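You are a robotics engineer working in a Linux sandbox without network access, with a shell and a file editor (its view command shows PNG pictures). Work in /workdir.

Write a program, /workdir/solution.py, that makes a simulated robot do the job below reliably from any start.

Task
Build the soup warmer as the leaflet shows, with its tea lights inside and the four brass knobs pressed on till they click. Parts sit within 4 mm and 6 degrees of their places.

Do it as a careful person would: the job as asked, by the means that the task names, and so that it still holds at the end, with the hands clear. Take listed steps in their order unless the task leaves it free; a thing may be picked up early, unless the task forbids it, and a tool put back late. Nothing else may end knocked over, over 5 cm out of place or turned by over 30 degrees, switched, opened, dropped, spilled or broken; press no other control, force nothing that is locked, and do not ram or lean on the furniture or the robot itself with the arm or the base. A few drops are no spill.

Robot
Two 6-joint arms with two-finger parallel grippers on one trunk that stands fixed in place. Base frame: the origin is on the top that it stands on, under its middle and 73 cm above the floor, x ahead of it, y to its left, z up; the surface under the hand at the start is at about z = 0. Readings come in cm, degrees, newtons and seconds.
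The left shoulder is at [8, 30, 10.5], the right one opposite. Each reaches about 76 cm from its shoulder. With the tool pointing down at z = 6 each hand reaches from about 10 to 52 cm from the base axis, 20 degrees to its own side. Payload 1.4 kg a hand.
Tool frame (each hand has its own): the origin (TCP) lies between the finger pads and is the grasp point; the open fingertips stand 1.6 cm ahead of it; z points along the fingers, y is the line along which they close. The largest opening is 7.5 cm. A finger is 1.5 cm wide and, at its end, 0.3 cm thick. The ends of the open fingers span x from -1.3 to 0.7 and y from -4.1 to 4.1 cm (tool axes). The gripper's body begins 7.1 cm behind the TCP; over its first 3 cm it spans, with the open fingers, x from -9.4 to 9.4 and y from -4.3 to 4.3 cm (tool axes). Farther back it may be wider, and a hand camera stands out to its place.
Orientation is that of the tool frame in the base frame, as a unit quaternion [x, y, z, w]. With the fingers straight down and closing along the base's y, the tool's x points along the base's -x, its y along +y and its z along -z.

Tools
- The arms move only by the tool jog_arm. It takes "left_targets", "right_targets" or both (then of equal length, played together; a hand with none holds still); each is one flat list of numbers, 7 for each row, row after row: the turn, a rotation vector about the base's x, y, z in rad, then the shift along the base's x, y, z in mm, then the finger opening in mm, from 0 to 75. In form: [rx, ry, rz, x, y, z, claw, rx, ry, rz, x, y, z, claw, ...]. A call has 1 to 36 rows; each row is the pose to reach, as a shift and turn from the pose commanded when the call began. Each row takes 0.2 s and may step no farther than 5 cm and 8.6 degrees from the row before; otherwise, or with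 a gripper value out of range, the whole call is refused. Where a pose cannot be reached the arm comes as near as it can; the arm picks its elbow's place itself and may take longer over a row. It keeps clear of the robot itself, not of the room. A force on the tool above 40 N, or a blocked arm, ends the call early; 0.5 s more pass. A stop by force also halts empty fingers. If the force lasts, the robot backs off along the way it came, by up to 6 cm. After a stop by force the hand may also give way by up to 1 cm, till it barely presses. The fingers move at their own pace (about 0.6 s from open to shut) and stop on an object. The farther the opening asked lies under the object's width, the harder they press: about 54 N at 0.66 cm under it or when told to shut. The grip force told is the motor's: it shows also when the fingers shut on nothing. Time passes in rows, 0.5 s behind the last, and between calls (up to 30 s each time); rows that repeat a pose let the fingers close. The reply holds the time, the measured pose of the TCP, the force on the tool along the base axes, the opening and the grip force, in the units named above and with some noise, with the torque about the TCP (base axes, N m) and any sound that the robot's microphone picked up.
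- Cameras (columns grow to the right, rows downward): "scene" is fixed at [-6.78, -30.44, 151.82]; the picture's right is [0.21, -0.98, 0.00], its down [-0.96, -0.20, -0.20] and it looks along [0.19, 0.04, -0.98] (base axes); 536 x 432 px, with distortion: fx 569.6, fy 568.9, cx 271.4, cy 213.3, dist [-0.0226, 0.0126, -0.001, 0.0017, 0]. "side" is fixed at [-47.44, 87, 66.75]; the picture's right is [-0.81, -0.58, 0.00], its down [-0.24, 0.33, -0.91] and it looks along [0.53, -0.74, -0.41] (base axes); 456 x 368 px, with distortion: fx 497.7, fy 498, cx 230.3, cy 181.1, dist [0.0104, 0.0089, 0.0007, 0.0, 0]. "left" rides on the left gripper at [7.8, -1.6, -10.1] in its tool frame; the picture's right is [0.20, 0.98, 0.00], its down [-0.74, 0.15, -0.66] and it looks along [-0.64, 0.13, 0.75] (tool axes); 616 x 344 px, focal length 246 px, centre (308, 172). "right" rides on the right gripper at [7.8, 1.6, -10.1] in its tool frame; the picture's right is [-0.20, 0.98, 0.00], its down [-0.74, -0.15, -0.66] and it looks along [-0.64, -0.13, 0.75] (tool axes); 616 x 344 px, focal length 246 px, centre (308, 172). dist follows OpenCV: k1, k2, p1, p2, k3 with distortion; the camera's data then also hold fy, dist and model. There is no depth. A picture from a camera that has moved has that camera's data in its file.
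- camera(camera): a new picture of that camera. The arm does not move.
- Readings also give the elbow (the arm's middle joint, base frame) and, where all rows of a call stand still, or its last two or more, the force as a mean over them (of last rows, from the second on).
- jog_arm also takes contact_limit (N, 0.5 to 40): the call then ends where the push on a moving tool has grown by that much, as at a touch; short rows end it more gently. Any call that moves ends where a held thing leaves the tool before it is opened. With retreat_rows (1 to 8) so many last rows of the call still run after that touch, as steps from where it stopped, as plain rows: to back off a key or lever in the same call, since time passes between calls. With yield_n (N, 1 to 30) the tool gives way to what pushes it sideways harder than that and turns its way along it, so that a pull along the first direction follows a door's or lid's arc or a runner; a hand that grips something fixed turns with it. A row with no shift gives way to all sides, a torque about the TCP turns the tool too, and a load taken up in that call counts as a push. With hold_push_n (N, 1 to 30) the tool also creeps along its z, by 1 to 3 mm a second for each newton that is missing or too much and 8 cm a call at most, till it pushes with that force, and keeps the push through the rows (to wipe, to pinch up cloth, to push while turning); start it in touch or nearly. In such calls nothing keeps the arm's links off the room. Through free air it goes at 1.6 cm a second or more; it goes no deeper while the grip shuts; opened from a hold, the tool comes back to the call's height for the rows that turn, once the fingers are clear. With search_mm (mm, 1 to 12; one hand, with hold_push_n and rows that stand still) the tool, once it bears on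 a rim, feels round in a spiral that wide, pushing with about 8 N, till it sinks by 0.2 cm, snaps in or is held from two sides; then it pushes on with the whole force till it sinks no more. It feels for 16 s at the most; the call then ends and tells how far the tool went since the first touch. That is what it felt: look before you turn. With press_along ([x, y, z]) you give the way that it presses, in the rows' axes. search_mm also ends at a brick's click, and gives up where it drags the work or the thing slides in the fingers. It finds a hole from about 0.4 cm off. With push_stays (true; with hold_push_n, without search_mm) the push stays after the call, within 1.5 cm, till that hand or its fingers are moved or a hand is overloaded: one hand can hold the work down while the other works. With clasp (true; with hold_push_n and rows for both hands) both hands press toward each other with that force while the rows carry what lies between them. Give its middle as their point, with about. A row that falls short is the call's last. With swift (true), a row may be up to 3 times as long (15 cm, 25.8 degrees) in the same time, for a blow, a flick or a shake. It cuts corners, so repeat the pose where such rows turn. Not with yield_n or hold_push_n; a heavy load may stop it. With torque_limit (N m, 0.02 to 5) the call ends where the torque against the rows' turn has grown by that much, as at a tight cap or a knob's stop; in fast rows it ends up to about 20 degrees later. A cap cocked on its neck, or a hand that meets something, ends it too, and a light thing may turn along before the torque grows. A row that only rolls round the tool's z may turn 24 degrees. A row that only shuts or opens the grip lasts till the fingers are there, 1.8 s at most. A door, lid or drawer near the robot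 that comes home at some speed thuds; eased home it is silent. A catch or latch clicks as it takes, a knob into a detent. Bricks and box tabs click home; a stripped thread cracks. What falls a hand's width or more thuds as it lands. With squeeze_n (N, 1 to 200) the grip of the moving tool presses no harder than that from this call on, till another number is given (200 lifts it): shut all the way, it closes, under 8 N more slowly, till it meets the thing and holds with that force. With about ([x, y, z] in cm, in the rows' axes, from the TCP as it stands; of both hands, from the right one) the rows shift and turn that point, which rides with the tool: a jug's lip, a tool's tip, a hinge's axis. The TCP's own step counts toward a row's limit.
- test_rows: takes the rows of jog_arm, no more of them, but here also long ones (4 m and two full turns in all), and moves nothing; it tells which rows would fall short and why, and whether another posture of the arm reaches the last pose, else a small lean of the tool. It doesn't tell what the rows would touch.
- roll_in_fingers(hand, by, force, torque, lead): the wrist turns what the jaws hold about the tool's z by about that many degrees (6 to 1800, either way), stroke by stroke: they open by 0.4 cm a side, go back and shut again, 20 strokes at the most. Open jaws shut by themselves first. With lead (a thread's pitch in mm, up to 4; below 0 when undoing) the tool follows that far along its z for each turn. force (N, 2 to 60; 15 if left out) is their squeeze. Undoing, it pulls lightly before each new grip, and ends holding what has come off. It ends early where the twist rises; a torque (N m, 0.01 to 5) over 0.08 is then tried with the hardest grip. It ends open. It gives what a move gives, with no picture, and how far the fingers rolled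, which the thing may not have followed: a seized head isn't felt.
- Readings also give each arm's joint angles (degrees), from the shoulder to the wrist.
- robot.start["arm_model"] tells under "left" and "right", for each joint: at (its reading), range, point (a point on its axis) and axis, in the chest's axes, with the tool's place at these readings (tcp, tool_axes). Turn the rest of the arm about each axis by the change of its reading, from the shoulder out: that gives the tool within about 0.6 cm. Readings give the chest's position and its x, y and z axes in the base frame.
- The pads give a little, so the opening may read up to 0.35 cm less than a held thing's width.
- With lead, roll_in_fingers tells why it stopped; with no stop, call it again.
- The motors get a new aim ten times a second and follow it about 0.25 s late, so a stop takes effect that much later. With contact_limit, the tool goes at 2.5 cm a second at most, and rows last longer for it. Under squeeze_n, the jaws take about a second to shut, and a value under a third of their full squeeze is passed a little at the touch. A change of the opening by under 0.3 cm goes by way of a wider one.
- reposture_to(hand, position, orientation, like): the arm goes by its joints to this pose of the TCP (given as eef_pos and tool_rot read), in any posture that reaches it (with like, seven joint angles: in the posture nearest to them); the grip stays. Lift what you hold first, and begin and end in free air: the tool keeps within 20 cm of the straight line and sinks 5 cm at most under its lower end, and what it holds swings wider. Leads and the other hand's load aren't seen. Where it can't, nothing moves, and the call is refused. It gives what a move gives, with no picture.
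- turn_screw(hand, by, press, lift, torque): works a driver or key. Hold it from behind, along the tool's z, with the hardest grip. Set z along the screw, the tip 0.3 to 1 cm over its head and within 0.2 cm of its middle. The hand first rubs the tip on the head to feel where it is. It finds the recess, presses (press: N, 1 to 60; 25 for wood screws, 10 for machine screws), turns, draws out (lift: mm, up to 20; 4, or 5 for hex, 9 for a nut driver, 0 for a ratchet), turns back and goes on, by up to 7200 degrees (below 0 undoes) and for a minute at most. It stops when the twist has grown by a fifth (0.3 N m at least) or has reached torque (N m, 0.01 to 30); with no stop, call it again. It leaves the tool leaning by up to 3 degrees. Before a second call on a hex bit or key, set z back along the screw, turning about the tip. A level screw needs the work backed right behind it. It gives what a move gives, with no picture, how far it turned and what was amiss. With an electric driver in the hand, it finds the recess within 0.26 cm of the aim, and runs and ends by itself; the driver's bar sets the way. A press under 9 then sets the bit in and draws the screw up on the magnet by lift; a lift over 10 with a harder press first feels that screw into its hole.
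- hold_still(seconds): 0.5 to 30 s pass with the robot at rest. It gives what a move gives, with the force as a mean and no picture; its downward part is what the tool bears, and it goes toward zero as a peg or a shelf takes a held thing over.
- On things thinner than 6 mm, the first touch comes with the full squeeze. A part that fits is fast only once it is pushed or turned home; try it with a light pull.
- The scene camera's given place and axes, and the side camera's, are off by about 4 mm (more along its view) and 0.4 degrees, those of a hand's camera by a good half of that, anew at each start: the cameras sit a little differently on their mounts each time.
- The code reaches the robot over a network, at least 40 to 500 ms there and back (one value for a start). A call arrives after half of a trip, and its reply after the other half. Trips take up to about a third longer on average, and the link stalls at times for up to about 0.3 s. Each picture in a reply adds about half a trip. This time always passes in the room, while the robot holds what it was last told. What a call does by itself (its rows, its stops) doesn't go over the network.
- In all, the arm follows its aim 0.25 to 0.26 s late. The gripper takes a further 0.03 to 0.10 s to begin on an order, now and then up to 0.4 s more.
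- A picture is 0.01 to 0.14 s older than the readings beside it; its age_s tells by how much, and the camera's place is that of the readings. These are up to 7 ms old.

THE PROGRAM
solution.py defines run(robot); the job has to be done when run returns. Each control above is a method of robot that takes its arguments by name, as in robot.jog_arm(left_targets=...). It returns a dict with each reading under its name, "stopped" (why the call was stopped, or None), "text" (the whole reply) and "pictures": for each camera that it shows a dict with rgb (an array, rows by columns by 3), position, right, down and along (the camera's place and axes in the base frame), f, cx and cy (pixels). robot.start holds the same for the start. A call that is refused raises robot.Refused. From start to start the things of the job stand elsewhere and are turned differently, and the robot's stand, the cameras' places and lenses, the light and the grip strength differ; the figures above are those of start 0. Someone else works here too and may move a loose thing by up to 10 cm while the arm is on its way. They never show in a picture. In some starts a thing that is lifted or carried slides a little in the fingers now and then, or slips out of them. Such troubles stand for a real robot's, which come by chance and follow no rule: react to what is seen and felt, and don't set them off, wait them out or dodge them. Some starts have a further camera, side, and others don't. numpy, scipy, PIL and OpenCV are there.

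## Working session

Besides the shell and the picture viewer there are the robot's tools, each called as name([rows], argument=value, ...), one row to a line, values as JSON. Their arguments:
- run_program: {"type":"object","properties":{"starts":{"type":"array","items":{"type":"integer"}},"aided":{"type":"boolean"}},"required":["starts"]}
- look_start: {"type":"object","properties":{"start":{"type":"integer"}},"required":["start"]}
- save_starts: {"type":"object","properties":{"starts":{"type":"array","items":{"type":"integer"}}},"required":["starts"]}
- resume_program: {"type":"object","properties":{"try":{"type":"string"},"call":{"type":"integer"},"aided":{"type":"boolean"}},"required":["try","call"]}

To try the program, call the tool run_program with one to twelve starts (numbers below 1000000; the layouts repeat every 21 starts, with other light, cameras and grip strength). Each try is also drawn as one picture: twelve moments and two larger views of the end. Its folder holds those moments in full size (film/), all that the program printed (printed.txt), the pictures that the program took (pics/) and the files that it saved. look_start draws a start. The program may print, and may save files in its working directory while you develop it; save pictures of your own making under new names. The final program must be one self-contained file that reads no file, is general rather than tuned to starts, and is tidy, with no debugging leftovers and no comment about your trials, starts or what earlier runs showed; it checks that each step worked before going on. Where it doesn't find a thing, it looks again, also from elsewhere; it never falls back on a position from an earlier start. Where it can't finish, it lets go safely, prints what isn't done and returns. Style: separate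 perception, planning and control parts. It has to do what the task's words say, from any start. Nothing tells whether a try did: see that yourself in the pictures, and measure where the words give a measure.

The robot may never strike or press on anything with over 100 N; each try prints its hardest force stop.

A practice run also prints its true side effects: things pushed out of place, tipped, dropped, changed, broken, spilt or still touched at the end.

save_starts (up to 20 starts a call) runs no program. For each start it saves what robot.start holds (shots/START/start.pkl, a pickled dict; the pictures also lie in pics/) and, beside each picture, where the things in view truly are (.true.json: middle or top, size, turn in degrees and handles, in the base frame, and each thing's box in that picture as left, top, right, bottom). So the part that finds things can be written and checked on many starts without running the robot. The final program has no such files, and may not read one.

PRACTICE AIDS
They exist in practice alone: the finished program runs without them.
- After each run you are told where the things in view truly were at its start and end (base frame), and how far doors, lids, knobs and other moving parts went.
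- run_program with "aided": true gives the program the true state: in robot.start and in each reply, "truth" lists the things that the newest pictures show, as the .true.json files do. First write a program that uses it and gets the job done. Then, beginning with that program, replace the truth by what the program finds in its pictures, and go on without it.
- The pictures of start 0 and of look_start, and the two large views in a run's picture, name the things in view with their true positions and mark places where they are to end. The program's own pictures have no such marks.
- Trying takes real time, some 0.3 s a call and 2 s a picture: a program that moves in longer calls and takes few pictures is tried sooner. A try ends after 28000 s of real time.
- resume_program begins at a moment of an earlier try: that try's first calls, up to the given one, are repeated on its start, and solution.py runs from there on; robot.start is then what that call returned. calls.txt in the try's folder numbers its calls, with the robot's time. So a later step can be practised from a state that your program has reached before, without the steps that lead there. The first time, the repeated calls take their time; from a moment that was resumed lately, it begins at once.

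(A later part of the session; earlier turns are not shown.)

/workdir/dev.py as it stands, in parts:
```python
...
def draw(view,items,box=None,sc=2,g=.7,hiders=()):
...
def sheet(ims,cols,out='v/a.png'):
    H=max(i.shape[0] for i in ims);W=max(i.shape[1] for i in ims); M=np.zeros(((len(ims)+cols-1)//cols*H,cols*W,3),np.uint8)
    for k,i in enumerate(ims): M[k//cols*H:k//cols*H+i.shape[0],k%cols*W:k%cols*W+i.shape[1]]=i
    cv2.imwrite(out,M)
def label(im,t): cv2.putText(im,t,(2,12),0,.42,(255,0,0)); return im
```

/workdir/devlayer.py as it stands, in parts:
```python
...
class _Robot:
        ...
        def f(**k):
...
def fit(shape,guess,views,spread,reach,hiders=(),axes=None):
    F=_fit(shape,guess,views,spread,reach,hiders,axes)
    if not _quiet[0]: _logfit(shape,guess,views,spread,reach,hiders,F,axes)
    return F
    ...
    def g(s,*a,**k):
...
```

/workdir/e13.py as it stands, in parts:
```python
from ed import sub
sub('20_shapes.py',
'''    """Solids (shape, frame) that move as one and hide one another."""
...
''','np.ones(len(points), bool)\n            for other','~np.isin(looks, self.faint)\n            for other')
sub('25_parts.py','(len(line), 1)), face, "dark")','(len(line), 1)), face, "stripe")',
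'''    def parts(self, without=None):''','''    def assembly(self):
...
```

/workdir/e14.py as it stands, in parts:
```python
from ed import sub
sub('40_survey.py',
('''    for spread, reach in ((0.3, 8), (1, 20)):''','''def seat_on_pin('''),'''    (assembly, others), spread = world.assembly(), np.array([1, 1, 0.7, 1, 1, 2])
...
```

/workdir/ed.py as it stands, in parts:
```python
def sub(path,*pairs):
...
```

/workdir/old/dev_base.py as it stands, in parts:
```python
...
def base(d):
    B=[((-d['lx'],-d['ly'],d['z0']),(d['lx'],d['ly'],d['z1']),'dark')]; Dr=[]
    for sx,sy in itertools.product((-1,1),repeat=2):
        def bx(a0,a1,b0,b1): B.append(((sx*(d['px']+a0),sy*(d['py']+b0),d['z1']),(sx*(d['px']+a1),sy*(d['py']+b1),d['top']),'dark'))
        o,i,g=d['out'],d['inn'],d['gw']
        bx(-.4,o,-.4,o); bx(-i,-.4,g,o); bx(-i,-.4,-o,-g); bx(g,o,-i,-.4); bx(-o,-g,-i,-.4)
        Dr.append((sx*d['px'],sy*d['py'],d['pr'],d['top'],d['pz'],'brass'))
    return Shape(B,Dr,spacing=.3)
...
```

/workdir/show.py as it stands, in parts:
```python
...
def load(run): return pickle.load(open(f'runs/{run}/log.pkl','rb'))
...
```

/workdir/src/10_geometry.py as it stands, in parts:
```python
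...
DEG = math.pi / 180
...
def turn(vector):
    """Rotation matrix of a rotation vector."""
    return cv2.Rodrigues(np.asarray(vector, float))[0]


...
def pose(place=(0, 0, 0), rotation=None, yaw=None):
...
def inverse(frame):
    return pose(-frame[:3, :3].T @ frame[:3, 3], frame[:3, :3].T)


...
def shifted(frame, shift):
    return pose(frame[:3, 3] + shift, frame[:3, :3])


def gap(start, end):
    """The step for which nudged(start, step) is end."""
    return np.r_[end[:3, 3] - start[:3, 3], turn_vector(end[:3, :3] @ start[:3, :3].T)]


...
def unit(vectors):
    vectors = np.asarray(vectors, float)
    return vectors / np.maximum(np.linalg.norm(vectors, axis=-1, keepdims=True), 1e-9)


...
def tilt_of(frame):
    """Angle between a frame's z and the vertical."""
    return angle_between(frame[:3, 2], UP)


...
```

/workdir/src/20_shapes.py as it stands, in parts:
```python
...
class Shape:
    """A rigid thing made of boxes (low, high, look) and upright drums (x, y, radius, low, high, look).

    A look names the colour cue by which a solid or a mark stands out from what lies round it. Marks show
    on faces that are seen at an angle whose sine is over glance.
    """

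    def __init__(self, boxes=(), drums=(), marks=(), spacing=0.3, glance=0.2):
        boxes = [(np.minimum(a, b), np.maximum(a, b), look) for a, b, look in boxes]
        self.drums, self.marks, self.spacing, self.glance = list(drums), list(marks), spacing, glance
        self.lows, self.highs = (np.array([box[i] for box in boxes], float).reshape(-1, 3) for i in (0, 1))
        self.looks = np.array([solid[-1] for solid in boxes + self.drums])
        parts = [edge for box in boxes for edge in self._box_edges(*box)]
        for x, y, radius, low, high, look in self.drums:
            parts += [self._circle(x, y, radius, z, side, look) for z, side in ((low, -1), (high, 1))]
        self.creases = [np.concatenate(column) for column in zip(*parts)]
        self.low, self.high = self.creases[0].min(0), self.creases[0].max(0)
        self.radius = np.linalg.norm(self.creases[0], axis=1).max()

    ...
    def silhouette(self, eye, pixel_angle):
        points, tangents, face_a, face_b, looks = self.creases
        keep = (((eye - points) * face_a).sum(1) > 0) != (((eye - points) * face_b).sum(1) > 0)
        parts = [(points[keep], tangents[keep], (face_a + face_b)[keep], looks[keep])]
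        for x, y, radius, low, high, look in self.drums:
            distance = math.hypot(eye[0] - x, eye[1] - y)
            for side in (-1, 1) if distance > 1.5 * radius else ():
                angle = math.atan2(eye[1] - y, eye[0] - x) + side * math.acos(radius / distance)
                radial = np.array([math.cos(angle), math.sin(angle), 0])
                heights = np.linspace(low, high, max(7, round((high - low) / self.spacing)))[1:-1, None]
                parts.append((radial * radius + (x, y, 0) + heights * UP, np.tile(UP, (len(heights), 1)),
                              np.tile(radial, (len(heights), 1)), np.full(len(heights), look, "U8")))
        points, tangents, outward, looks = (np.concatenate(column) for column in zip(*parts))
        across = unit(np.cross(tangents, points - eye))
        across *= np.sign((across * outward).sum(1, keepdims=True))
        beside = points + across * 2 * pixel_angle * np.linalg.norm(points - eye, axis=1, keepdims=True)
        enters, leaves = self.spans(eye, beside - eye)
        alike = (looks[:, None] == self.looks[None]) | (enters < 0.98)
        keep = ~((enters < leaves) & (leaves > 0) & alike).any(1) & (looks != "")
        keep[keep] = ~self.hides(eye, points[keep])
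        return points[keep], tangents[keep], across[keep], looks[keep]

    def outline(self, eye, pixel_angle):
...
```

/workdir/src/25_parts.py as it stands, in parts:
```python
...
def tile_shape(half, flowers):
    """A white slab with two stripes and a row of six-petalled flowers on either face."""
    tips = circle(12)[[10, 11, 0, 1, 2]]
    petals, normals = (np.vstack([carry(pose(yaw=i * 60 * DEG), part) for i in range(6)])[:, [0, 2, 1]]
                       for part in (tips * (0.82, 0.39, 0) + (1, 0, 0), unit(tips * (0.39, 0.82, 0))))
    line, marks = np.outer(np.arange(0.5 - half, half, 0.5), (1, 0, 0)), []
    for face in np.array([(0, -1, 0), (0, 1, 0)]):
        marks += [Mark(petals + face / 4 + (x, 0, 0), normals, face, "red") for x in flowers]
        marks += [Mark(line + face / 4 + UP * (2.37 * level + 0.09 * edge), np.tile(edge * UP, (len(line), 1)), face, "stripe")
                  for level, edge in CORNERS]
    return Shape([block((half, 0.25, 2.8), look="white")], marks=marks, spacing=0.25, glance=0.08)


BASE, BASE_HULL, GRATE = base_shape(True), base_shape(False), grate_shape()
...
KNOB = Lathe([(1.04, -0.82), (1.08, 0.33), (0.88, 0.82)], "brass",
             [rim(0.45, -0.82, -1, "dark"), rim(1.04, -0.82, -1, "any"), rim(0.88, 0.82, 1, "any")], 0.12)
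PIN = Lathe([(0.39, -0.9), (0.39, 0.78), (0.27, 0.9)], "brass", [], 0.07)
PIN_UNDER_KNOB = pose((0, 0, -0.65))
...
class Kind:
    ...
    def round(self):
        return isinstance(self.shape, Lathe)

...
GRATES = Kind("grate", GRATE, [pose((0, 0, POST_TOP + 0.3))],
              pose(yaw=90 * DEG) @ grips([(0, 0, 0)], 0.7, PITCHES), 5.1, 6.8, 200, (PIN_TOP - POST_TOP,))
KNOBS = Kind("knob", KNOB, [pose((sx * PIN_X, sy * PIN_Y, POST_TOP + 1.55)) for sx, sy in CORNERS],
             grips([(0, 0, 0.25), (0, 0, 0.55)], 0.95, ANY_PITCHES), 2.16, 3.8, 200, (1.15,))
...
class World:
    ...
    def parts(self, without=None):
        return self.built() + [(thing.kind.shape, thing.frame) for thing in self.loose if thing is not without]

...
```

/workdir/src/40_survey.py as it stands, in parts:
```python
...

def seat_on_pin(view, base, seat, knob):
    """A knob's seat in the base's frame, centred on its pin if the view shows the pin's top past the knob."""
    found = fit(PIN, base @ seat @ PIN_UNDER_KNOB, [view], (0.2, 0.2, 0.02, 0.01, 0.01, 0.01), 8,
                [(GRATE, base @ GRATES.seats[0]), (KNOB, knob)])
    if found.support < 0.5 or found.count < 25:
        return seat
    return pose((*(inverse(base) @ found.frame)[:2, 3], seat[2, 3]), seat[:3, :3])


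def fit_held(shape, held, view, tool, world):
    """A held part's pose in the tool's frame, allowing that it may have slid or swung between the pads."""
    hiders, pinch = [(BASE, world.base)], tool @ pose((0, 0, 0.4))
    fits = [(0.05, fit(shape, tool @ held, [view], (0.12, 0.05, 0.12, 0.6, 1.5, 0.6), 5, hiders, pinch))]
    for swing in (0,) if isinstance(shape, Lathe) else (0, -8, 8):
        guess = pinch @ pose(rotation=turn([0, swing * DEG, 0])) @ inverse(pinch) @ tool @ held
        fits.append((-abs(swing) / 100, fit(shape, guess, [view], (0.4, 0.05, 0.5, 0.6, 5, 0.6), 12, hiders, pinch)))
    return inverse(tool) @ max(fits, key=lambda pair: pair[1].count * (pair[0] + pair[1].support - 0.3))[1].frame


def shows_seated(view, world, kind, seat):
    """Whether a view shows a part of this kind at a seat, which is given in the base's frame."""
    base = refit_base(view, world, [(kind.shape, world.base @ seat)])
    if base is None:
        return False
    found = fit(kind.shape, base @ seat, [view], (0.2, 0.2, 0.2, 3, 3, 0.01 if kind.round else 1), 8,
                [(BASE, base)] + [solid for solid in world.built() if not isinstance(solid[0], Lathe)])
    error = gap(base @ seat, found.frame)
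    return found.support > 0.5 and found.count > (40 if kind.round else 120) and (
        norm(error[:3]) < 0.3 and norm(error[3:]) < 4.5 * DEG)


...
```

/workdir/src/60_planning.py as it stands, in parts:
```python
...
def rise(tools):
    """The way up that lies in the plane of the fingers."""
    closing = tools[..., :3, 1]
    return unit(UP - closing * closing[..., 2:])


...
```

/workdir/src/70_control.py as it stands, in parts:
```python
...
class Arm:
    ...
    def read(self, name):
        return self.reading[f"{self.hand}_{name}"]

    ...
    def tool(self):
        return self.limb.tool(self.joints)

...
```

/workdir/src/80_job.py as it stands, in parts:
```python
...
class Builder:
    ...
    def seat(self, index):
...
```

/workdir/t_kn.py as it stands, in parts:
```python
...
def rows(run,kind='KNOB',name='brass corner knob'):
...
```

View /workdir/v/a.png

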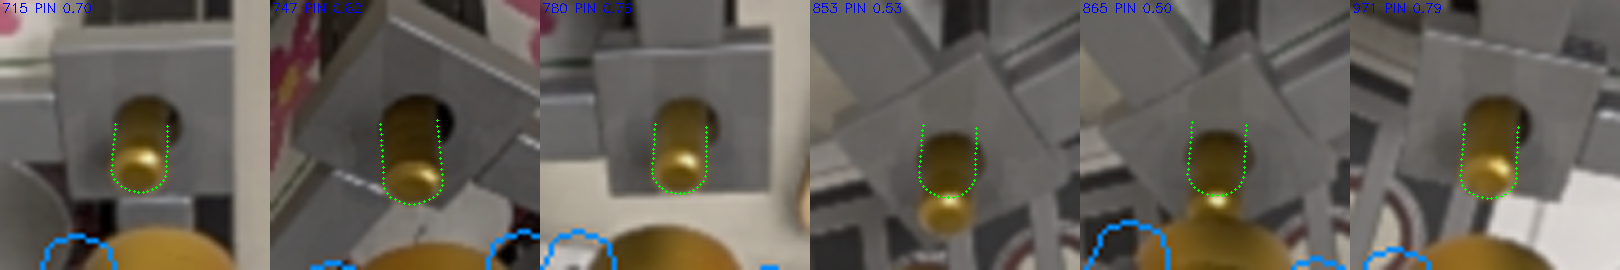

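```bash
cd /workdir; cat > t_p1.py <<'EOF'
exec(open('t_kn.py').read().split("if sys.argv[0].endswith('t_kn")[0])
def pinfit(view,base,seat,knob):
    way=unit(((base@seat)[:3,3]-view.eye)*(1,1,0)); H=[(GRATE, base @ GRATES.seats[0]), (KNOB, knob)]
    fits=[fit(PIN,shifted(base@seat@PIN_UNDER_KNOB,way*s),[view],(0.15,0.15,0.02,0.01,0.01,0.01),3,H) for s in (0,-0.15,0.15,-0.3,0.3)]
    return max(fits,key=lambda f:f.support)
E=[]
for run in sys.argv[1:]:
    L,out=rows(run); last=-99
    for r in out:
        if r[3][2]<11.6 or r[3][2]>14 or r[0]-last<25: continue
        last=r[0]; f,S,V,H=parts(run,L,r[2]); v=V[0]; B=f['F'][0]; K=H[-1][1]; seat=pose(np.r_[np.sign(r[3][:2])*(10,5.5),9.35])
        old=fit(PIN,B@seat@PIN_UNDER_KNOB,[v],(0.2,0.2,0.02,0.01,0.01,0.01),8,[(GRATE,B@GRATES.seats[0]),(KNOB,K)]); new=pinfit(v,B,seat,K)
        e0=r[5]@(r[3]-r[4])*10; es=[(e0-r[5]@((inverse(B)@x.frame)[:3,3]-seat[:3,3])*10)[:2] for x in (old,new)]
        print(run[:3],run[9:],r[0],'base',e0[:2].round(1),'old',es[0].round(1),round(old.support,2),'new',es[1].round(1),round(new.support,2),new.count)
        if new.count>=25: E.append(np.r_[e0[:2],es[0],es[1],new.support])
E=np.array(E); print(E.mean(0),E.std(0))
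EOF
OMP_NUM_THREADS=1 python3 t_p1.py 023_start3 022_start14 022_start19 021_start1 020_start18 020_start5 | sed -E 's/ +/ /g'
```

```text
023 3 889 base [-2.1 -1.1] old [-2. -0.9] 0.73 new [-3.2 -0.8] 0.74 35
023 3 941 base [-0.9 -2.5] old [-0.6 -1.3] 0.77 new [-0.4 -1.3] 0.77 38
023 3 1013 base [-1.4 -0.7] old [-1.6 -0. ] 0.75 new [-1.6 -0. ] 0.74 35
023 3 1042 base [-1. -0.7] old [-1.5 -0.1] 0.7 new [-1.6 -0.2] 0.76 35
023 3 1125 base [0.5 1.4] old [6.1 1.8] 0.48 new [-0.1 1.5] 0.73 37
023 3 1153 base [0.4 1. ] old [5.2 1.5] 0.4 new [-2.6 1. ] 0.73 24
023 3 1182 base [1.3 0.8] old [1.3 1. ] 0.65 new [-1.9 1. ] 0.84 17
023 3 1213 base [0.6 1. ] old [6.2 1.4] 0.56 new [-0. 1.3] 0.69 37
023 3 1280 base [ 1.2 -1.2] old [ 1.2 -0.5] 0.81 new [ 1.3 -0.5] 0.8 37
022 14 597 base [ 0.1 -0.4] old [ 0. -0.1] 0.69 new [-0.1 -0. ] 0.74 34
022 14 633 base [-0.5 -0.1] old [-0.5 -0.3] 0.73 new [-0.6 -0.3] 0.77 35
022 14 703 base [ 0.6 -1.2] old [ 0.4 -0.9] 0.77 new [-1.2 -0.9] 0.8 35
022 14 775 base [ 0.2 -0.3] old [ 0.2 -0.4] 0.79 new [ 0.2 -0.4] 0.79 35
022 19 603 base [-2.1 -1.6] old [-0.5 -0.3] 0.73 new [-0.4 -0.3] 0.74 36
022 19 720 base [-1.1 -0.4] old [-2.2 -0.2] 0.75 new [-2.2 -0.2] 0.74 36
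022 19 770 base [-0.3 -0.2] old [ 0.3 -0. ] 0.74 new [ 0.2 -0.1] 0.79 35
022 19 902 base [-1.5 -1. ] old [ 0.6 -1. ] 0.73 new [ 0.8 -1. ] 0.74 33
022 19 991 base [-0.7 -0.2] old [ 0.3 -0.1] 0.8 new [ 0.5 -0.2] 0.81 36
022 19 1026 base [-3. -0.3] old [-2.3 -0.4] 0.74 new [-2.4 -0.4] 0.78 37
022 19 1071 base [-2.2 -0.4] old [-1.4 -0.5] 0.74 new [-1.5 -0.5] 0.74 36
021 1 526 base [-0.1 0.2] old [-0. 0.4] 0.67 new [-0. 0.4] 0.68 39
021 1 583 base [-0.3 1. ] old [0.3 1. ] 0.84 new [-1.8 0.5] 1.0 1
021 1 696 base [-0.1 0.5] old [-0.3 0.7] 0.72 new [-0.4 0.7] 0.73 36
021 1 737 base [ 0.6 -0.2] old [ 0.3 -0.3] 0.81 new [ 0.5 -0.3] 0.82 40
020 18 579 base [-0.5 0.7] old [-0.6 0.5] 0.72 new [-2. 0.3] 0.87 35
020 18 625 base [-0.3 -0.3] old [ 0.3 -0.2] 0.66 new [ 0.4 -0.1] 0.68 35
020 18 651 base [ 1.4 -0.3] old [ 1.5 -0.3] 0.8 new [ 1.5 -0.3] 0.78 35
020 18 694 base [0.4 0. ] old [-0. -0.2] 0.73 new [ 0. -0.2] 0.71 39
020 5 595 base [-0.2 -0.6] old [-0.3 -0.4] 0.64 new [-0.2 -0.5] 0.64 33
020 5 631 base [ 0.5 -1. ] old [ 0.3 -0.8] 0.61 new [ 1.9 -1. ] 0.63 34
020 5 664 base [1.4 0.6] old [1.5 0.8] 0.66 new [1.8 0.8] 0.67 36
020 5 733 base [1.1 0.7] old [1. 0.7] 0.77 new [-1.1 0.8] 0.81 36
[-0.31 -0.33 0.22 -0.1 -0.35 -0.13 0.75] [1.12 0.81 1.9 0.68 1.24 0.66 0.05]
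```

```bash
cd /workdir; cat > e1.py <<'EOF'
from ed import sub
sub('20_shapes.py',
'''    on faces that are seen at an angle whose sine is over glance.
    """

    def __init__(self, boxes=(), drums=(), marks=(), spacing=0.3, glance=0.2):
        boxes = [(np.minimum(a, b), np.maximum(a, b), look) for a, b, look in boxes]
        self.drums, self.marks, self.spacing, self.glance = list(drums), list(marks), spacing, glance
''','''    on faces that are seen at an angle whose sine is over glance. The boxes' edges have the radius rounding.
    """

    def __init__(self, boxes=(), drums=(), marks=(), spacing=0.3, glance=0.2, rounding=0):
        boxes = [(np.minimum(a, b), np.maximum(a, b), look) for a, b, look in boxes]
        self.drums, self.marks, self.spacing, self.glance, self.rounding = list(drums), list(marks), spacing, glance, rounding
''',
'''        return points[keep], tangents[keep], across[keep], looks[keep]
''','''        return (points + self.rounding * (across - outward))[keep], tangents[keep], across[keep], looks[keep]
''')
sub('25_parts.py','marks=marks, spacing=0.25, glance=0.08)','marks=marks, spacing=0.25, glance=0.08, rounding=0.12)')
sub('40_survey.py',
('def seat_on_pin','def shows_seated'),
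'''def seat_on_pin(view, base, seat, knob):
    """A knob's seat in the base's frame, drawn halfway to where the view shows the pin's top, if it does."""
    drawn = pose(np.copysign(KNOBS.seats[0][:3, 3], seat[:3, 3]), seat[:3, :3])
    found = fit(PIN, base @ drawn @ PIN_UNDER_KNOB, [view], (0.2, 0.2, 0.02, 0.01, 0.01, 0.01), 5,
                [(GRATE, base @ GRATES.seats[0]), (KNOB, knob)])
    if found.support < 0.6 or found.count < 25:
        return seat
    return shifted(drawn, gap(drawn, inverse(base) @ found.frame)[:3] * (0.5, 0.5, 0))


def fit_held(shape, held, view, tool, world):
    """A held part's pose in the tool's frame, allowing that it may have slid or swung between the pads."""
    hiders, pinch = [(BASE, world.base)], tool @ pose((0, 0, 0.4))

    def slipped(sag, swing):
        guess = shifted(pinch, -rise(tool) * sag) @ pose(rotation=turn([0, swing * DEG, 0])) @ inverse(pinch) @ tool @ held
        return fit(shape, guess, [view], (0.4, 0.05, 0.5, 0.6, 5, 0.6), 12, hiders, pinch)

    def best():
        return max(fits, key=lambda pair: pair[1].count * (pair[0] + pair[1].support - 0.3))[1]

    fits = [(0.05, fit(shape, tool @ held, [view], (0.12, 0.05, 0.12, 0.6, 1.5, 0.6), 5, hiders, pinch)), (0, slipped(0, 0))]
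    if not isinstance(shape, Lathe):
        fits += [(-0.08, slipped(0, swing)) for swing in (-8, 8)]
        if best().support < 0.6:
            fits += [(-0.1, slipped(*slip)) for slip in itertools.product((-0.7, 0.7, 1.4, 2.1), range(-18, 19, 9))]
    return inverse(tool) @ best().frame


''')
EOF
python3 e1.py; grep -n "def shows_seated" -B3 -A2 src/40_survey.py; cat ed.py
cat > t_x7.py <<'EOF'
exec(open('show.py').read().split("if __name__")[0])
class W: pass
run='023_start19'; L=load(run); held=None; ims=[]
for i in (307,311,316,321,326):
    f,S,V,H=parts(run,L,i); v=V[0]; tool=f['axes']@pose((0,0,-.4)); w=W(); w.base=H[0][1]
    held=inverse(tool)@f['guess'] if held is None else held
    t=time.time(); held=fit_held(S,held,v,tool,w); K=tool@held; g=fit(S,K,[v],(.01,)*6,2,H)
    print(i,K[:3,3].round(1),round(tilt_of(K)/DEG),round(g.support,2),g.count,[(t['centre'],t['tilt']) for t in L['calls'][f['n']-1][2]['truth'] if 'short' in t['name'] and t['tilt']],round(time.time()-t,1))
    ims.append(label(draw(v,[(S,K)],(275,0,385,170),3,1.0,[]),f"{i}"))
sheet(ims,5)
EOF
OMP_NUM_THREADS=1 python3 t_x7.py; OMP_NUM_THREADS=1 python3 t_x5.py
```

```text
258-    return inverse(tool) @ best().frame
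259-
260-
261:def shows_seated(view, world, kind, seat):
262-    """Whether a view shows a part of this kind at a seat, which is given in the base's frame."""
263-    base = refit_base(view, world, [(kind.shape, world.base @ seat)])
def sub(path,*pairs):
    p='/workdir/src/'+path if not path.endswith('layer.py') and '/' not in path else path; s=open(p).read()
    for a,b in zip(pairs[::2],pairs[1::2]):
        if isinstance(a,tuple):
            i=s.index(a[0]); j=s.index(a[1],i) if a[1] else len(s); s=s[:i]+b+s[j:]
        else:
            assert s.count(a)==1,(s.count(a),a); s=s.replace(a,b)
    open(p,'w').write(s)
307 [ 32.  -22.7   5.1] 18 0.6 158 [([32.1, -23.3, 5.1], 18)] 1.3
311 [38.2 11.5 12.6] 11 0.35 158 [([38.6, 10.6, 12.5], 11)] 1.7
316 [38.4 11.8 11.7] 10 0.42 157 [([38.9, 11.0, 11.7], 10)] 1.2
321 [38.9 11.4 11.4] 15 0.39 156 [([39.4, 10.5, 11.4], 15)] 1.3
326 [39.4 11.4 11.3] 17 0.41 156 [([39.8, 10.5, 11.3], 17)] 1.2
logged long 15 mean [ 1.22  0.27 -1.96] sd [1.12 0.98 1.23] max [3.8 1.9 4.5]
logged short 10 mean [ 0.72  0.19 -0.8 ] sd [0.4  0.43 0.63] max [1.5 0.8 1.8]
now long 15 mean [ 0.29  0.22 -2.06] sd [1.09 0.92 1.55] max [2.6 1.9 5.5]
now short 10 mean [-0.02  0.19 -0.49] sd [0.48 0.46 0.71] max [0.9 0.8 1.6]
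   ('023_start3', 'long', 355) [ 1.8  1.6 -4.1]
   ('022_start14', 'long', 188) [ 2.6  1.9 -3.5]
   ('022_start19', 'long', 203) [ 1.1  1.6 -3.6]
75.60341167449951
```

```bash
cd /workdir; cat src/50_kinematics.py
```

```text
# =====================================================================================
# THE ROBOT'S BUILD: kinematics, the hand's shape and the correction of the readings
# =====================================================================================

MOUNTS = {"left": pose([7.81, -1.62, -9.98], turn(np.radians([-34.39, -27.98, 74.65]))),
          "right": pose([7.81, 1.62, -10.14], turn(np.radians([-29.5, -36.28, 96.78])))}
FINGER_TIP = np.array([(0.95, 0, 1.3), (0.5, 0, 1.6), (-0.4, 0, 1.45), (-1.7, 0, -0.45), (-3.0, 0, -2.2), (1.2, 0, -1.9),
                       (0.95, 0.25, 1.3), (0.5, 0.25, 1.6), (-0.4, 0.25, 1.45), (-3.0, 0.75, -2.2), (1.2, 0.7, -1.9)])
FINGER_ROOT = np.array([(-3.0, 0, -2.2), (1.2, 0, -1.9), (-3.0, 0.75, -2.2), (1.2, 0.7, -1.9), (1.0, 2.45, -5.3),
                        (-4.5, 2.4, -5.3), (1.0, 2.45, -7.0), (1.0, 0, -7.0), (-9.0, 0, -6.6), (-9.0, 2.4, -6.6)])
LINK_RADII = [5.0, 4.4, 3.8, 3.8, 4.0, 4.8, 4.5, 4.0, 3.5, 3.5, 3.5, 4.0, 3.8, 4.2]


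def hand_view(picture, hand, opening):
    """A view from a hand's camera with the fingers and the gripper's body masked."""
    view = View(picture)
    told, view.frame = view.frame, MOUNTS[hand]
    for side, part in itertools.product((-1, 1), (FINGER_TIP, FINGER_ROOT)):
        view.cover((part + (0, opening / 2, 0)) * (1, side, 1), 5)
    view.cover(np.array([(x, y * 6.0, z) for x in (1.2, -9) for y in (-1, 1) for z in (-6.3, -7.5)]), 5)
    view.frame = told
    return view


class Fingers:
    """The edges of the two fingers that the hand's own camera sees, in the tool's frame."""

    CORNERS = np.array([(-4.3, 0, -3.77), (-0.73, 0, 1.4), (0.5, 0, 1.54), (0.68, 0.21, 1.45), (0.87, 0.6, -1.56),
                        (1.01, 1.55, -4.2)])
    OUTWARD, COUNTS = [(0, -1, 0), (0, -1, 0), (1, 0, 1), (0, 1, 0), (0, 1, 0)], [24, 5, 2, 10, 16]

    def __init__(self, opening):
        corners = self.CORNERS + (0, opening / 2, 0)
        points = np.vstack([np.linspace(a, b, 2 * count + 1)[1::2] for a, b, count in zip(corners, corners[1:], self.COUNTS)])
        ways = [np.repeat(way, self.COUNTS, 0) for way in (unit(np.diff(corners, axis=0)), self.OUTWARD)]
        self.edges = [np.vstack([half, half * (1, -1, 1)]) for half in (points, *ways)]

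    def outline(self, eye, pixel_angle):
        return (*self.edges, np.full(len(self.edges[0]), "dark"))


def fit_fingers(views, hand, opening):
    """Where the fingers appear if the camera sits as drawn; the views are merged to brighten the background."""
    view = copy.copy(views[0])
    view.colours = np.percentile([each.colours for each in views], 75, axis=0).astype(np.float32)
    view.frame, view.covered, view.cues = MOUNTS[hand], np.zeros_like(view.covered), {}
    return fit(Fingers(opening), pose(), [view], [0.25] * 6, 12)


def hand_balls(hand, opening):
    """Balls (x, y, z, radius) in the tool's frame that fill the fingers, the gripper and its camera."""
    balls = []
    for i, share in enumerate(np.linspace(0, 1, 11) ** 1.5):
        radius = 0.15 + share
        back, front = -0.75 - 7.6 * share + radius, 0.75 + 0.3 * share - radius
        for x in np.linspace(back, front, 2 if i % 2 else 3 + i // 4):
            balls += [(x, side * (opening / 2 + radius), 1.4 - 7.2 * share, radius) for side in (-1, 1)]
    balls += [(x, y, -8.0, 1.6) for x in (-7.8, -5.2, -2.6, 0) for y in (-3.2, -1.1, 1.1, 3.2)]
    balls += [(-4.4, 0, z, 3.6) for z in (-11.5, -14, -16.6)]
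    side = np.sign(MOUNTS[hand][1, 3])
    return np.array(balls + [(x, side * x / 5, -11, 1.3) for x in (1.5, 3.5, 5.5)] + [(8.6, side * 1.7, -10.9, 2.1)])


def held_balls(shape, held):
    """Balls that fill a part held at that pose in the tool's frame."""
    radius = min(shape.high - shape.low) / 2
    spans = [np.linspace(low + radius, high - radius, 1 + math.ceil((high - low - 2 * radius - 0.01) / 1.5))
             for low, high in zip(shape.low, shape.high)]
    points = np.array(list(itertools.product(*spans)))
    points = points[shape.distance(points) < 0]
    return np.c_[carry(held, points), np.full(len(points), radius)]


def link_centres(places):
    """Centres of the balls along the upper arm (the first six), the forearm and the wrist's motors."""
    shoulder, elbow, wrist, hub = places.transpose(1, 0, 2)
    hinge = unit(np.cross(elbow - shoulder, wrist - elbow))
    bend = elbow + 0.06 * (wrist - elbow) + 0.23 * np.cross(wrist - elbow, hinge)
    centres = [*np.linspace(shoulder, elbow, 6), *np.linspace(bend, wrist, 6), (wrist + hub) / 2]
    return np.stack(centres + [hub + 5.5 * unit(np.cross(hub - wrist, hinge))], 1)


def body_balls(limb, joints, balls):
    """Centres and radii of all the balls of an arm, the hand's first."""
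    tools, places = limb.forward(joints)
    hand = balls[:, :3] @ tools[:, :3, :3].transpose(0, 2, 1) + tools[:, None, :3, 3]
    return np.concatenate([hand, link_centres(places)], 1), np.r_[balls[:, 3], LINK_RADII]


class Chain:
    """One arm as its motors tell it: a swivel, three parallel joints, a side swing and a roll."""

    JOINTS = [0, 1, 3, 4, 5, 6]
    SQUARE = np.radians([0, 0, 90, 90, 90, 0])

    def __init__(self, model, chest):
        self.limits = np.radians(model["range"])[self.JOINTS]
        points, axes = np.array(model["point"])[self.JOINTS] + chest, unit(np.array(model["axis"])[self.JOINTS])
        tool = pose(np.array(model["tcp"]) + chest, Rotation.from_matrix(np.array(model["tool_axes"]).T).as_matrix())
        for i, change in enumerate(self.SQUARE - np.radians(model["at"])[self.JOINTS]):
            move = pose(points[i], turn(axes[i] * change)) @ pose(-points[i])
            points[i + 1:], axes[i + 1:], tool = carry(move, points[i + 1:]), axes[i + 1:] @ move[:3, :3].T, move @ tool
        self.signs = np.sign([axes[0, 2], axes[1, 1], axes[2, 1], axes[3, 1], axes[4, 0], axes[5, 2]])
        self.foot = np.array([points[0, 0], points[0, 1], 0.0])
        hub = np.array([points[5, 0], points[5, 1], points[4, 2]])
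        self.links = np.diff([self.foot, points[1], points[2], points[3], hub], axis=0) * (1, 0, 1)
        self.down = tool_rotation(0, 0)
        self.hub = self.down.T @ (hub - tool[:3, 3])

    def _frames(self, joints):
        angles = (np.atleast_2d(joints) - self.SQUARE) * self.signs
        swivel, pitches = axis_turns(2, angles[:, 0]), np.cumsum(angles[:, 1:4], axis=1)
        frames = [swivel] + [swivel @ axis_turns(1, pitches[:, i]) for i in range(3)]
        places = self.foot + np.cumsum([frame @ link for frame, link in zip(frames, self.links)], axis=0)
        tools = np.tile(np.eye(4), (len(angles), 1, 1))
        tools[:, :3, :3] = frames[3] @ axis_turns(0, angles[:, 4]) @ axis_turns(2, angles[:, 5]) @ self.down
        tools[:, :3, 3] = places[3] - tools[:, :3, :3] @ self.hub
        return tools, places, frames[3]

    def forward(self, joints):
        """Tool poses, and the places of shoulder, elbow, wrist and hub, for rows of joint angles."""
        tools, places, _ = self._frames(joints)
        return tools, places.transpose(1, 0, 2)

    def loads(self, joints):
        """Gravity's torque (N m) on each joint."""
        tools, places, wrist = self._frames(joints)
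        centres = [(places[0] + places[1]) / 2, (places[1] + places[2]) / 2, places[3], tools[:, :3] @ (-4, 0, -11, 1)]
        torques = np.zeros((len(tools), 6))
        for i, axis in enumerate((1, 1, 1, 0)):
            moment = sum(weight * (centre - places[i]) for weight, centre in zip((14, 10, 4.5, 10)[i:], centres[i:]))
            torques[:, i + 1] = (np.cross(UP, moment) * wrist[:, :, axis]).sum(1) / 100
        return torques * self.signs

    def solve(self, tools):
        """Joint angles for a stack of tool poses (not-a-number where the arm is too short)."""
        tools = np.reshape(tools, (-1, 4, 4))
        hub = tools[:, :3, 3] + tools[:, :3, :3] @ self.hub - self.foot
        swivel = np.arctan2(hub[:, 1], hub[:, 0])
        rest = axis_turns(2, -swivel) @ tools[:, :3, :3] @ self.down.T
        swing, total = -np.arcsin(np.clip(rest[:, 1, 2], -1, 1)), np.arctan2(rest[:, 0, 2], rest[:, 2, 2])
        roll = np.arctan2(rest[:, 1, 0], rest[:, 1, 1])
        riser, upper, fore, drop = self.links[:, 2] + 1j * self.links[:, 0]
        wrist = hub[:, 2] + 1j * np.hypot(hub[:, 0], hub[:, 1]) - riser - drop * np.exp(1j * total)
        cosine = (abs(wrist) ** 2 - abs(upper) ** 2 - abs(fore) ** 2) / (2 * abs(upper) * abs(fore))
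        elbow = np.arccos(np.where(abs(cosine) < 1, cosine, np.nan)) - np.angle(fore / upper)
        shoulder = np.angle(wrist) - np.angle(upper + fore * np.exp(1j * elbow))
        return np.c_[swivel, shoulder, elbow, total - shoulder - elbow, swing, roll] * self.signs + self.SQUARE

    def margin(self, joints):
        """How far each posture is from the nearest joint limit."""
        joints = np.atleast_2d(joints)
        return np.nan_to_num(np.minimum(joints - self.limits[:, 0], self.limits[:, 1] - joints).min(1), nan=-9.0)


class Limb:
    """One arm as it truly is: the chain with corrections learnt from its camera's sightings of base and fingers.

    The corrections are the joints' offsets, their give under load, the camera's seat and the foot's place.
    """

    PRIOR = np.r_[np.radians([0] * 6 + [0, 0.07, 0.05, 0.5, 0.6, 0]), np.zeros(10), -0.6 * DEG]
    SPREAD = np.r_[np.radians([1, 1, 1.5, 2.5, 1.5, 2, 0.01, 0.05, 0.05, 0.2, 0.2, 0.01]),
                   [0.2] * 3, [0.3 * DEG] * 3, [1.5, 1.0, 0.4], [0.4 * DEG] * 2]
    JITTER = np.diag(np.r_[[0.04] * 3, [0.1 * DEG] * 3] ** 2)

    def __init__(self, hand, chain):
        self.hand, self.chain, self.sightings, self.fingers = hand, chain, [], None
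        self.adopt(np.zeros(len(self.PRIOR)))

    def adopt(self, values):
        self.values, self.offsets, self.give = values, values[:6], values[6:12]
        self.mount = nudged(MOUNTS[self.hand], values[12:18])
        self.stand = pose(self.chain.foot + values[18:21], turn(np.r_[values[21:], 0])) @ pose(-self.chain.foot)

    def forward(self, joints):
        tools, places = self.chain.forward(joints + self.offsets + self.give * self.chain.loads(joints))
        return self.stand @ tools, carry(self.stand, places)

    def tool(self, joints):
        return self.forward(joints)[0][0]

    def solve(self, tools):
        joints = self.chain.solve(inverse(self.stand) @ tools) - self.offsets
        return joints - self.give * self.chain.loads(joints)

    def weighed(self, camera, found):
        """A fit that was made with the camera taken to be at that pose: what it saw, and how much that counts."""
        scatter = np.linalg.inv(found.information + np.eye(6) * 1e-3) * 4 + self.JITTER
        return inverse(camera) @ found.frame, np.linalg.cholesky(np.linalg.inv(scatter)).T

    def note_base(self, joints, camera, found):
        self.sightings.append((joints, *self.weighed(camera, found)))

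    def note_fingers(self, found):
        self.fingers = self.weighed(MOUNTS[self.hand], found)

    def misfits(self, base):
        errors = [self.fingers[1] @ gap(pose(), self.mount @ self.fingers[0])] if self.fingers else []
        if self.sightings:
            joints, seen, weights = map(np.array, zip(*self.sightings))
            errors += [weight @ gap(base, frame) for weight, frame in zip(weights, self.forward(joints)[0] @ self.mount @ seen)]
        return np.ravel(errors)


def calibrate(limbs, base):
    """Fits the arms' corrections and the base's place on the table to all sightings; gives that place."""
    spread = np.r_[np.tile(Limb.SPREAD, len(limbs)), 0.4, 0.4, 2 * DEG]
    values = prior = np.r_[np.tile(Limb.PRIOR, len(limbs)), base[:2, 3], yaw_of(base)]

    def misfits(trial):
        for limb, share in zip(limbs, np.split(trial[:-3], len(limbs))):
            limb.adopt(share)
        return np.concatenate([limb.misfits(pose((*trial[-3:-1], 0), yaw=trial[-1])) for limb in limbs])

    for _ in range(3):
        errors = misfits(values)
        slopes = np.transpose([misfits(values + step * 0.01) - errors for step in np.diag(spread)]) / 0.01
        step, drift = np.zeros(len(values)), (values - prior) / spread
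        for scale in (100, 10, 4, 3):
            weighted = slopes.T / (1 + ((errors + slopes @ step) / scale) ** 2)
            step = -np.linalg.solve(weighted @ slopes + np.eye(len(values)), weighted @ errors + drift)
        values = values + step * spread
    misfits(values)
    return pose((*values[-3:-1], 0), yaw=values[-1])
```

```bash
cd /workdir; cat mk.sh; cat devlayer.py 2>/dev/null || ls *layer*
```

```text
#!/bin/bash
cd /workdir; cat src/*.py > solution.py; [ "$1" = final ] || cat devlayer.py $1 >> solution.py; python3 -m py_compile solution.py && python3 -m pyflakes solution.py 2>/dev/null | head

# ---------------- development layer ----------------
import pickle,time,traceback,sys
np.set_printoptions(precision=2,suppress=True,linewidth=200)
_L={'calls':[],'fits':[],'notes':[],'states':[]}; _quiet=[0]; _job=[None]; _out=open('trace.txt','w',buffering=1)
_names={id(v):k for k,v in list(globals().items()) if isinstance(v,Shape)}
def _t(*a): print(f"[{len(_L['calls'])} {_L.get('time',0):.0f}s]",*a,file=_out)
def note(tag,*a):
    a=[np.r_[x[:3]*10,x[3:]/DEG].round(1) if isinstance(x,np.ndarray) and x.shape==(6,) else x for x in a]; _t('   .',tag,*a)
class _Robot:
    def __init__(s,r): s.r=r; s.start=r.start; _L['start']={k:v for k,v in r.start.items() if k!='pictures'}
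    def __getattr__(s,n):
        if n in('Refused',): return getattr(s.r,n)
        if n.startswith('__'): raise AttributeError(n)
        def f(**k):
            if len(_L['calls'])>=1500: raise RuntimeError('call cap')
            r=getattr(s.r,n)(**k); e={a:b for a,b in r.items() if a!='pictures'}; _L['calls'].append((n,k,e)); _L['time']=r.get('time_s',_L.get('time',0))
            if 'truth' in r: _L['truth']=r['truth']
            if n=='camera':
                for c,p in r['pictures'].items(): p['id']=(len(_L['calls']),c); e['picture']={a:b for a,b in p.items() if a!='rgb'}
            elif n=='test_rows':
                if 'every row' not in r['text']: _t('   ? ',r['text'][r['text'].find('(row'):][:70])
            else:
                x=[l[:200] for l in r['text'].split('\n') if not l.startswith(('head pan','stops so far','time','left_','right_','chest','left joints','right joints'))]
                o={a:b for a,b in k.items() if 'targets' not in a}
                if x or o or r['stopped']:
                    h='left' if 'left_targets' in k else 'right'; _t('   |',o,x,'STOP '+str(r['stopped']) if r['stopped'] else '',r.get(h+'_force'),r.get(h+'_grip_width'),r.get(h+'_finger_force'))
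            return r
        return f
_vi=View.__init__
def _vinit(s,p,*a,**k): _vi(s,p,*a,**k); s.id=p.get('id')
View.__init__=_vinit
_fit=fit
def _pv(v): return (v.id,v.frame,cv2.imencode('.png',v.covered)[1])
def _logfit(shape,guess,views,spread,reach,hiders,F,axes=None):
    _L['fits'].append(dict(n=len(_L['calls']),shape=_names.get(id(shape),"BASE" if isinstance(shape,Assembly) else "FINGERS"),guess=guess,spread=spread,reach=reach,hiders=[(_names[id(a)],b) for a,b in hiders],F=tuple(F),axes=axes,views=[_pv(v) for v in views]))
    g=gap(guess,F.frame); _t(f"   f{len(_L['fits'])-1}",_L['fits'][-1]['shape'],f"sup {F.support:.2f} n{F.count} d{(F.doubt or 0)*10:.1f} at",F.frame[:3,3],f"T{tilt_of(F.frame)/DEG:.0f} moved",np.r_[g[:3]*10,g[3:]/DEG].round(1))
def fit(shape,guess,views,spread,reach,hiders=(),axes=None):
    F=_fit(shape,guess,views,spread,reach,hiders,axes)
    if not _quiet[0]: _logfit(shape,guess,views,spread,reach,hiders,F,axes)
    return F
_fr=fit_round
def fit_round(thing,views,world):
    _quiet[0]+=1; F=_fr(thing,views,world); _quiet[0]-=1; _logfit(thing.kind.shape,thing.frame,views,None,None,world.hiders(thing),F); return F
def _d(x):
    if isinstance(x,Thing): return f"{x.kind.name}{x.frame[:3,3].round(1)}T{tilt_of(x.frame)/DEG:.0f}{x.examined[:1]}"
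    if isinstance(x,Move): return f"{x.hand} {_d(x.thing)} c{x.cost:.1f} ->{x.index} {x.place[:3,3].round(1)}T{tilt_of(x.place)/DEG:.0f} pitch{angle_between((x.pick@x.grip)[:3,2],-UP)/DEG:.0f}"
    if isinstance(x,(Load,)): return x.kind.name
    if isinstance(x,Kind): return x.name
    if isinstance(x,Arm): return x.hand
    return str(x)[:40]
_TN={'candle cup':'cup','tea light':'tea light','long flower tile':'long tile','short flower tile':'short tile','warmer grate':'grate','brass corner knob':'knob','warmer base':'base'}
def _tr(kind,place):
    c=[t for t in _L.get('truth',[]) if _TN.get(t['name'])==kind]
    if not c: return ''
    t=min(c,key=lambda t:norm(np.array(t['centre'])-place)); return f"truth {t['centre']} y{t['yaw']} T{t['tilt']}"
_KN={id(v):k for k,v in list(globals().items()) if isinstance(v,Kind)}
def _ws(w): return dict(base=w.base,middle=w.middle,boards=list(w.boards),fixtures=[(_names[id(a)],b) for a,b in w.fixtures],loose=[(_KN[id(t.kind)],t.frame,t.examined,t.lift) for t in w.loose],seated=[(_KN[id(k)],i,f) for (k,i),f in w.seated.items()])
_ca=Chart.add
def _cadd(s,view,trust): _L.setdefault('chart',[]).append((len(_L['calls']),_pv(view),trust,_ws(s.world),_L.get('truth'))); return _ca(s,view,trust)
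Chart.add=_cadd
_bi=Builder.__init__
def _binit(s,r): _bi(s,r); _job[0]=s
Builder.__init__=_binit
def _wrap(C,n):
    f=getattr(C,n)
    def g(s,*a,**k):
        j=_job[0]; w=j.world; kind=j.load and j.load.kind
        if n in('advance','travel'): _L['states'].append((len(_L['calls']),n,_ws(w),{h:l.values for h,l in j.crew.limbs.items()},dict(j.planner.rests),(a[0].hand,a[0].joints,a[1],a[2]) if n=='travel' else _KN[id(a[0])]))
        else: _t(n,*[_d(x) for x in a if not isinstance(x,(np.ndarray,View))])
        try: return f(s,*a,**k)
        except Trouble as e:
            if not hasattr(e,'told'): e.told=1; _t('  TROUBLE',e); isinstance(e,NoWay) or _L['notes'].append(f"{len(_L['calls'])} {str(e)[:60]}")
            raise
        finally:
            if n in('survey','calibrate') and w.base is not None: _t('   base',w.base[:3,3],round(yaw_of(w.base)/DEG,1),_tr('base',w.base[:3,3]),[round(r[0]/DEG) for r in j.planner.rests.values()],*map(_d,w.loose))
            if n=='calibrate':
                for l in j.crew.limbs.values(): _t('   cal',l.hand,len(l.sightings),'rms',np.sqrt(np.mean(np.r_[l.misfits(w.base),0]**2)).round(2),l.offsets/DEG,l.values[12:15],l.values[18:21])
            if n in('examine','search'): k0=getattr(a[0],'kind',a[0]); _t('   ->',_tr(k0.name,a[0].frame[:3,3]) if n=='examine' else '',*[_d(t)+(f'{t.lift:+.2f}' if t.examined else '') for t in w.loose if t.kind is k0])
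            if n=='seat': _t('   ->',_tr(kind.name,w.seat(kind,a[0])[:3,3]),'SEATED' if (kind,a[0]) in w.seated else 'NOT')
    setattr(C,n,g)
for _C in (Crew,Scout,Builder):
  for _n in ('survey','calibrate','examine','pick','seat','set_down','search','recover','miss','advance','travel','nudge','relocate','confirm','find_base_anew'):
    if _n in vars(_C): _wrap(_C,_n)
_run=run
def run(robot):
    t0=time.process_time()
    try: _run(_Robot(robot))
    except Exception: e=traceback.format_exc(); _t(e); print(e.strip().split('\n')[-1][-100:])
    finally:
        pickle.dump(_L,open('log.pkl','wb')); w=_job[0].world
        print('seated',len(w.seated),'calls',len(_L['calls']),'time',_L.get('time'),'cpu',round(time.process_time()-t0),'|',' | '.join(_L['notes'])[:240])
```

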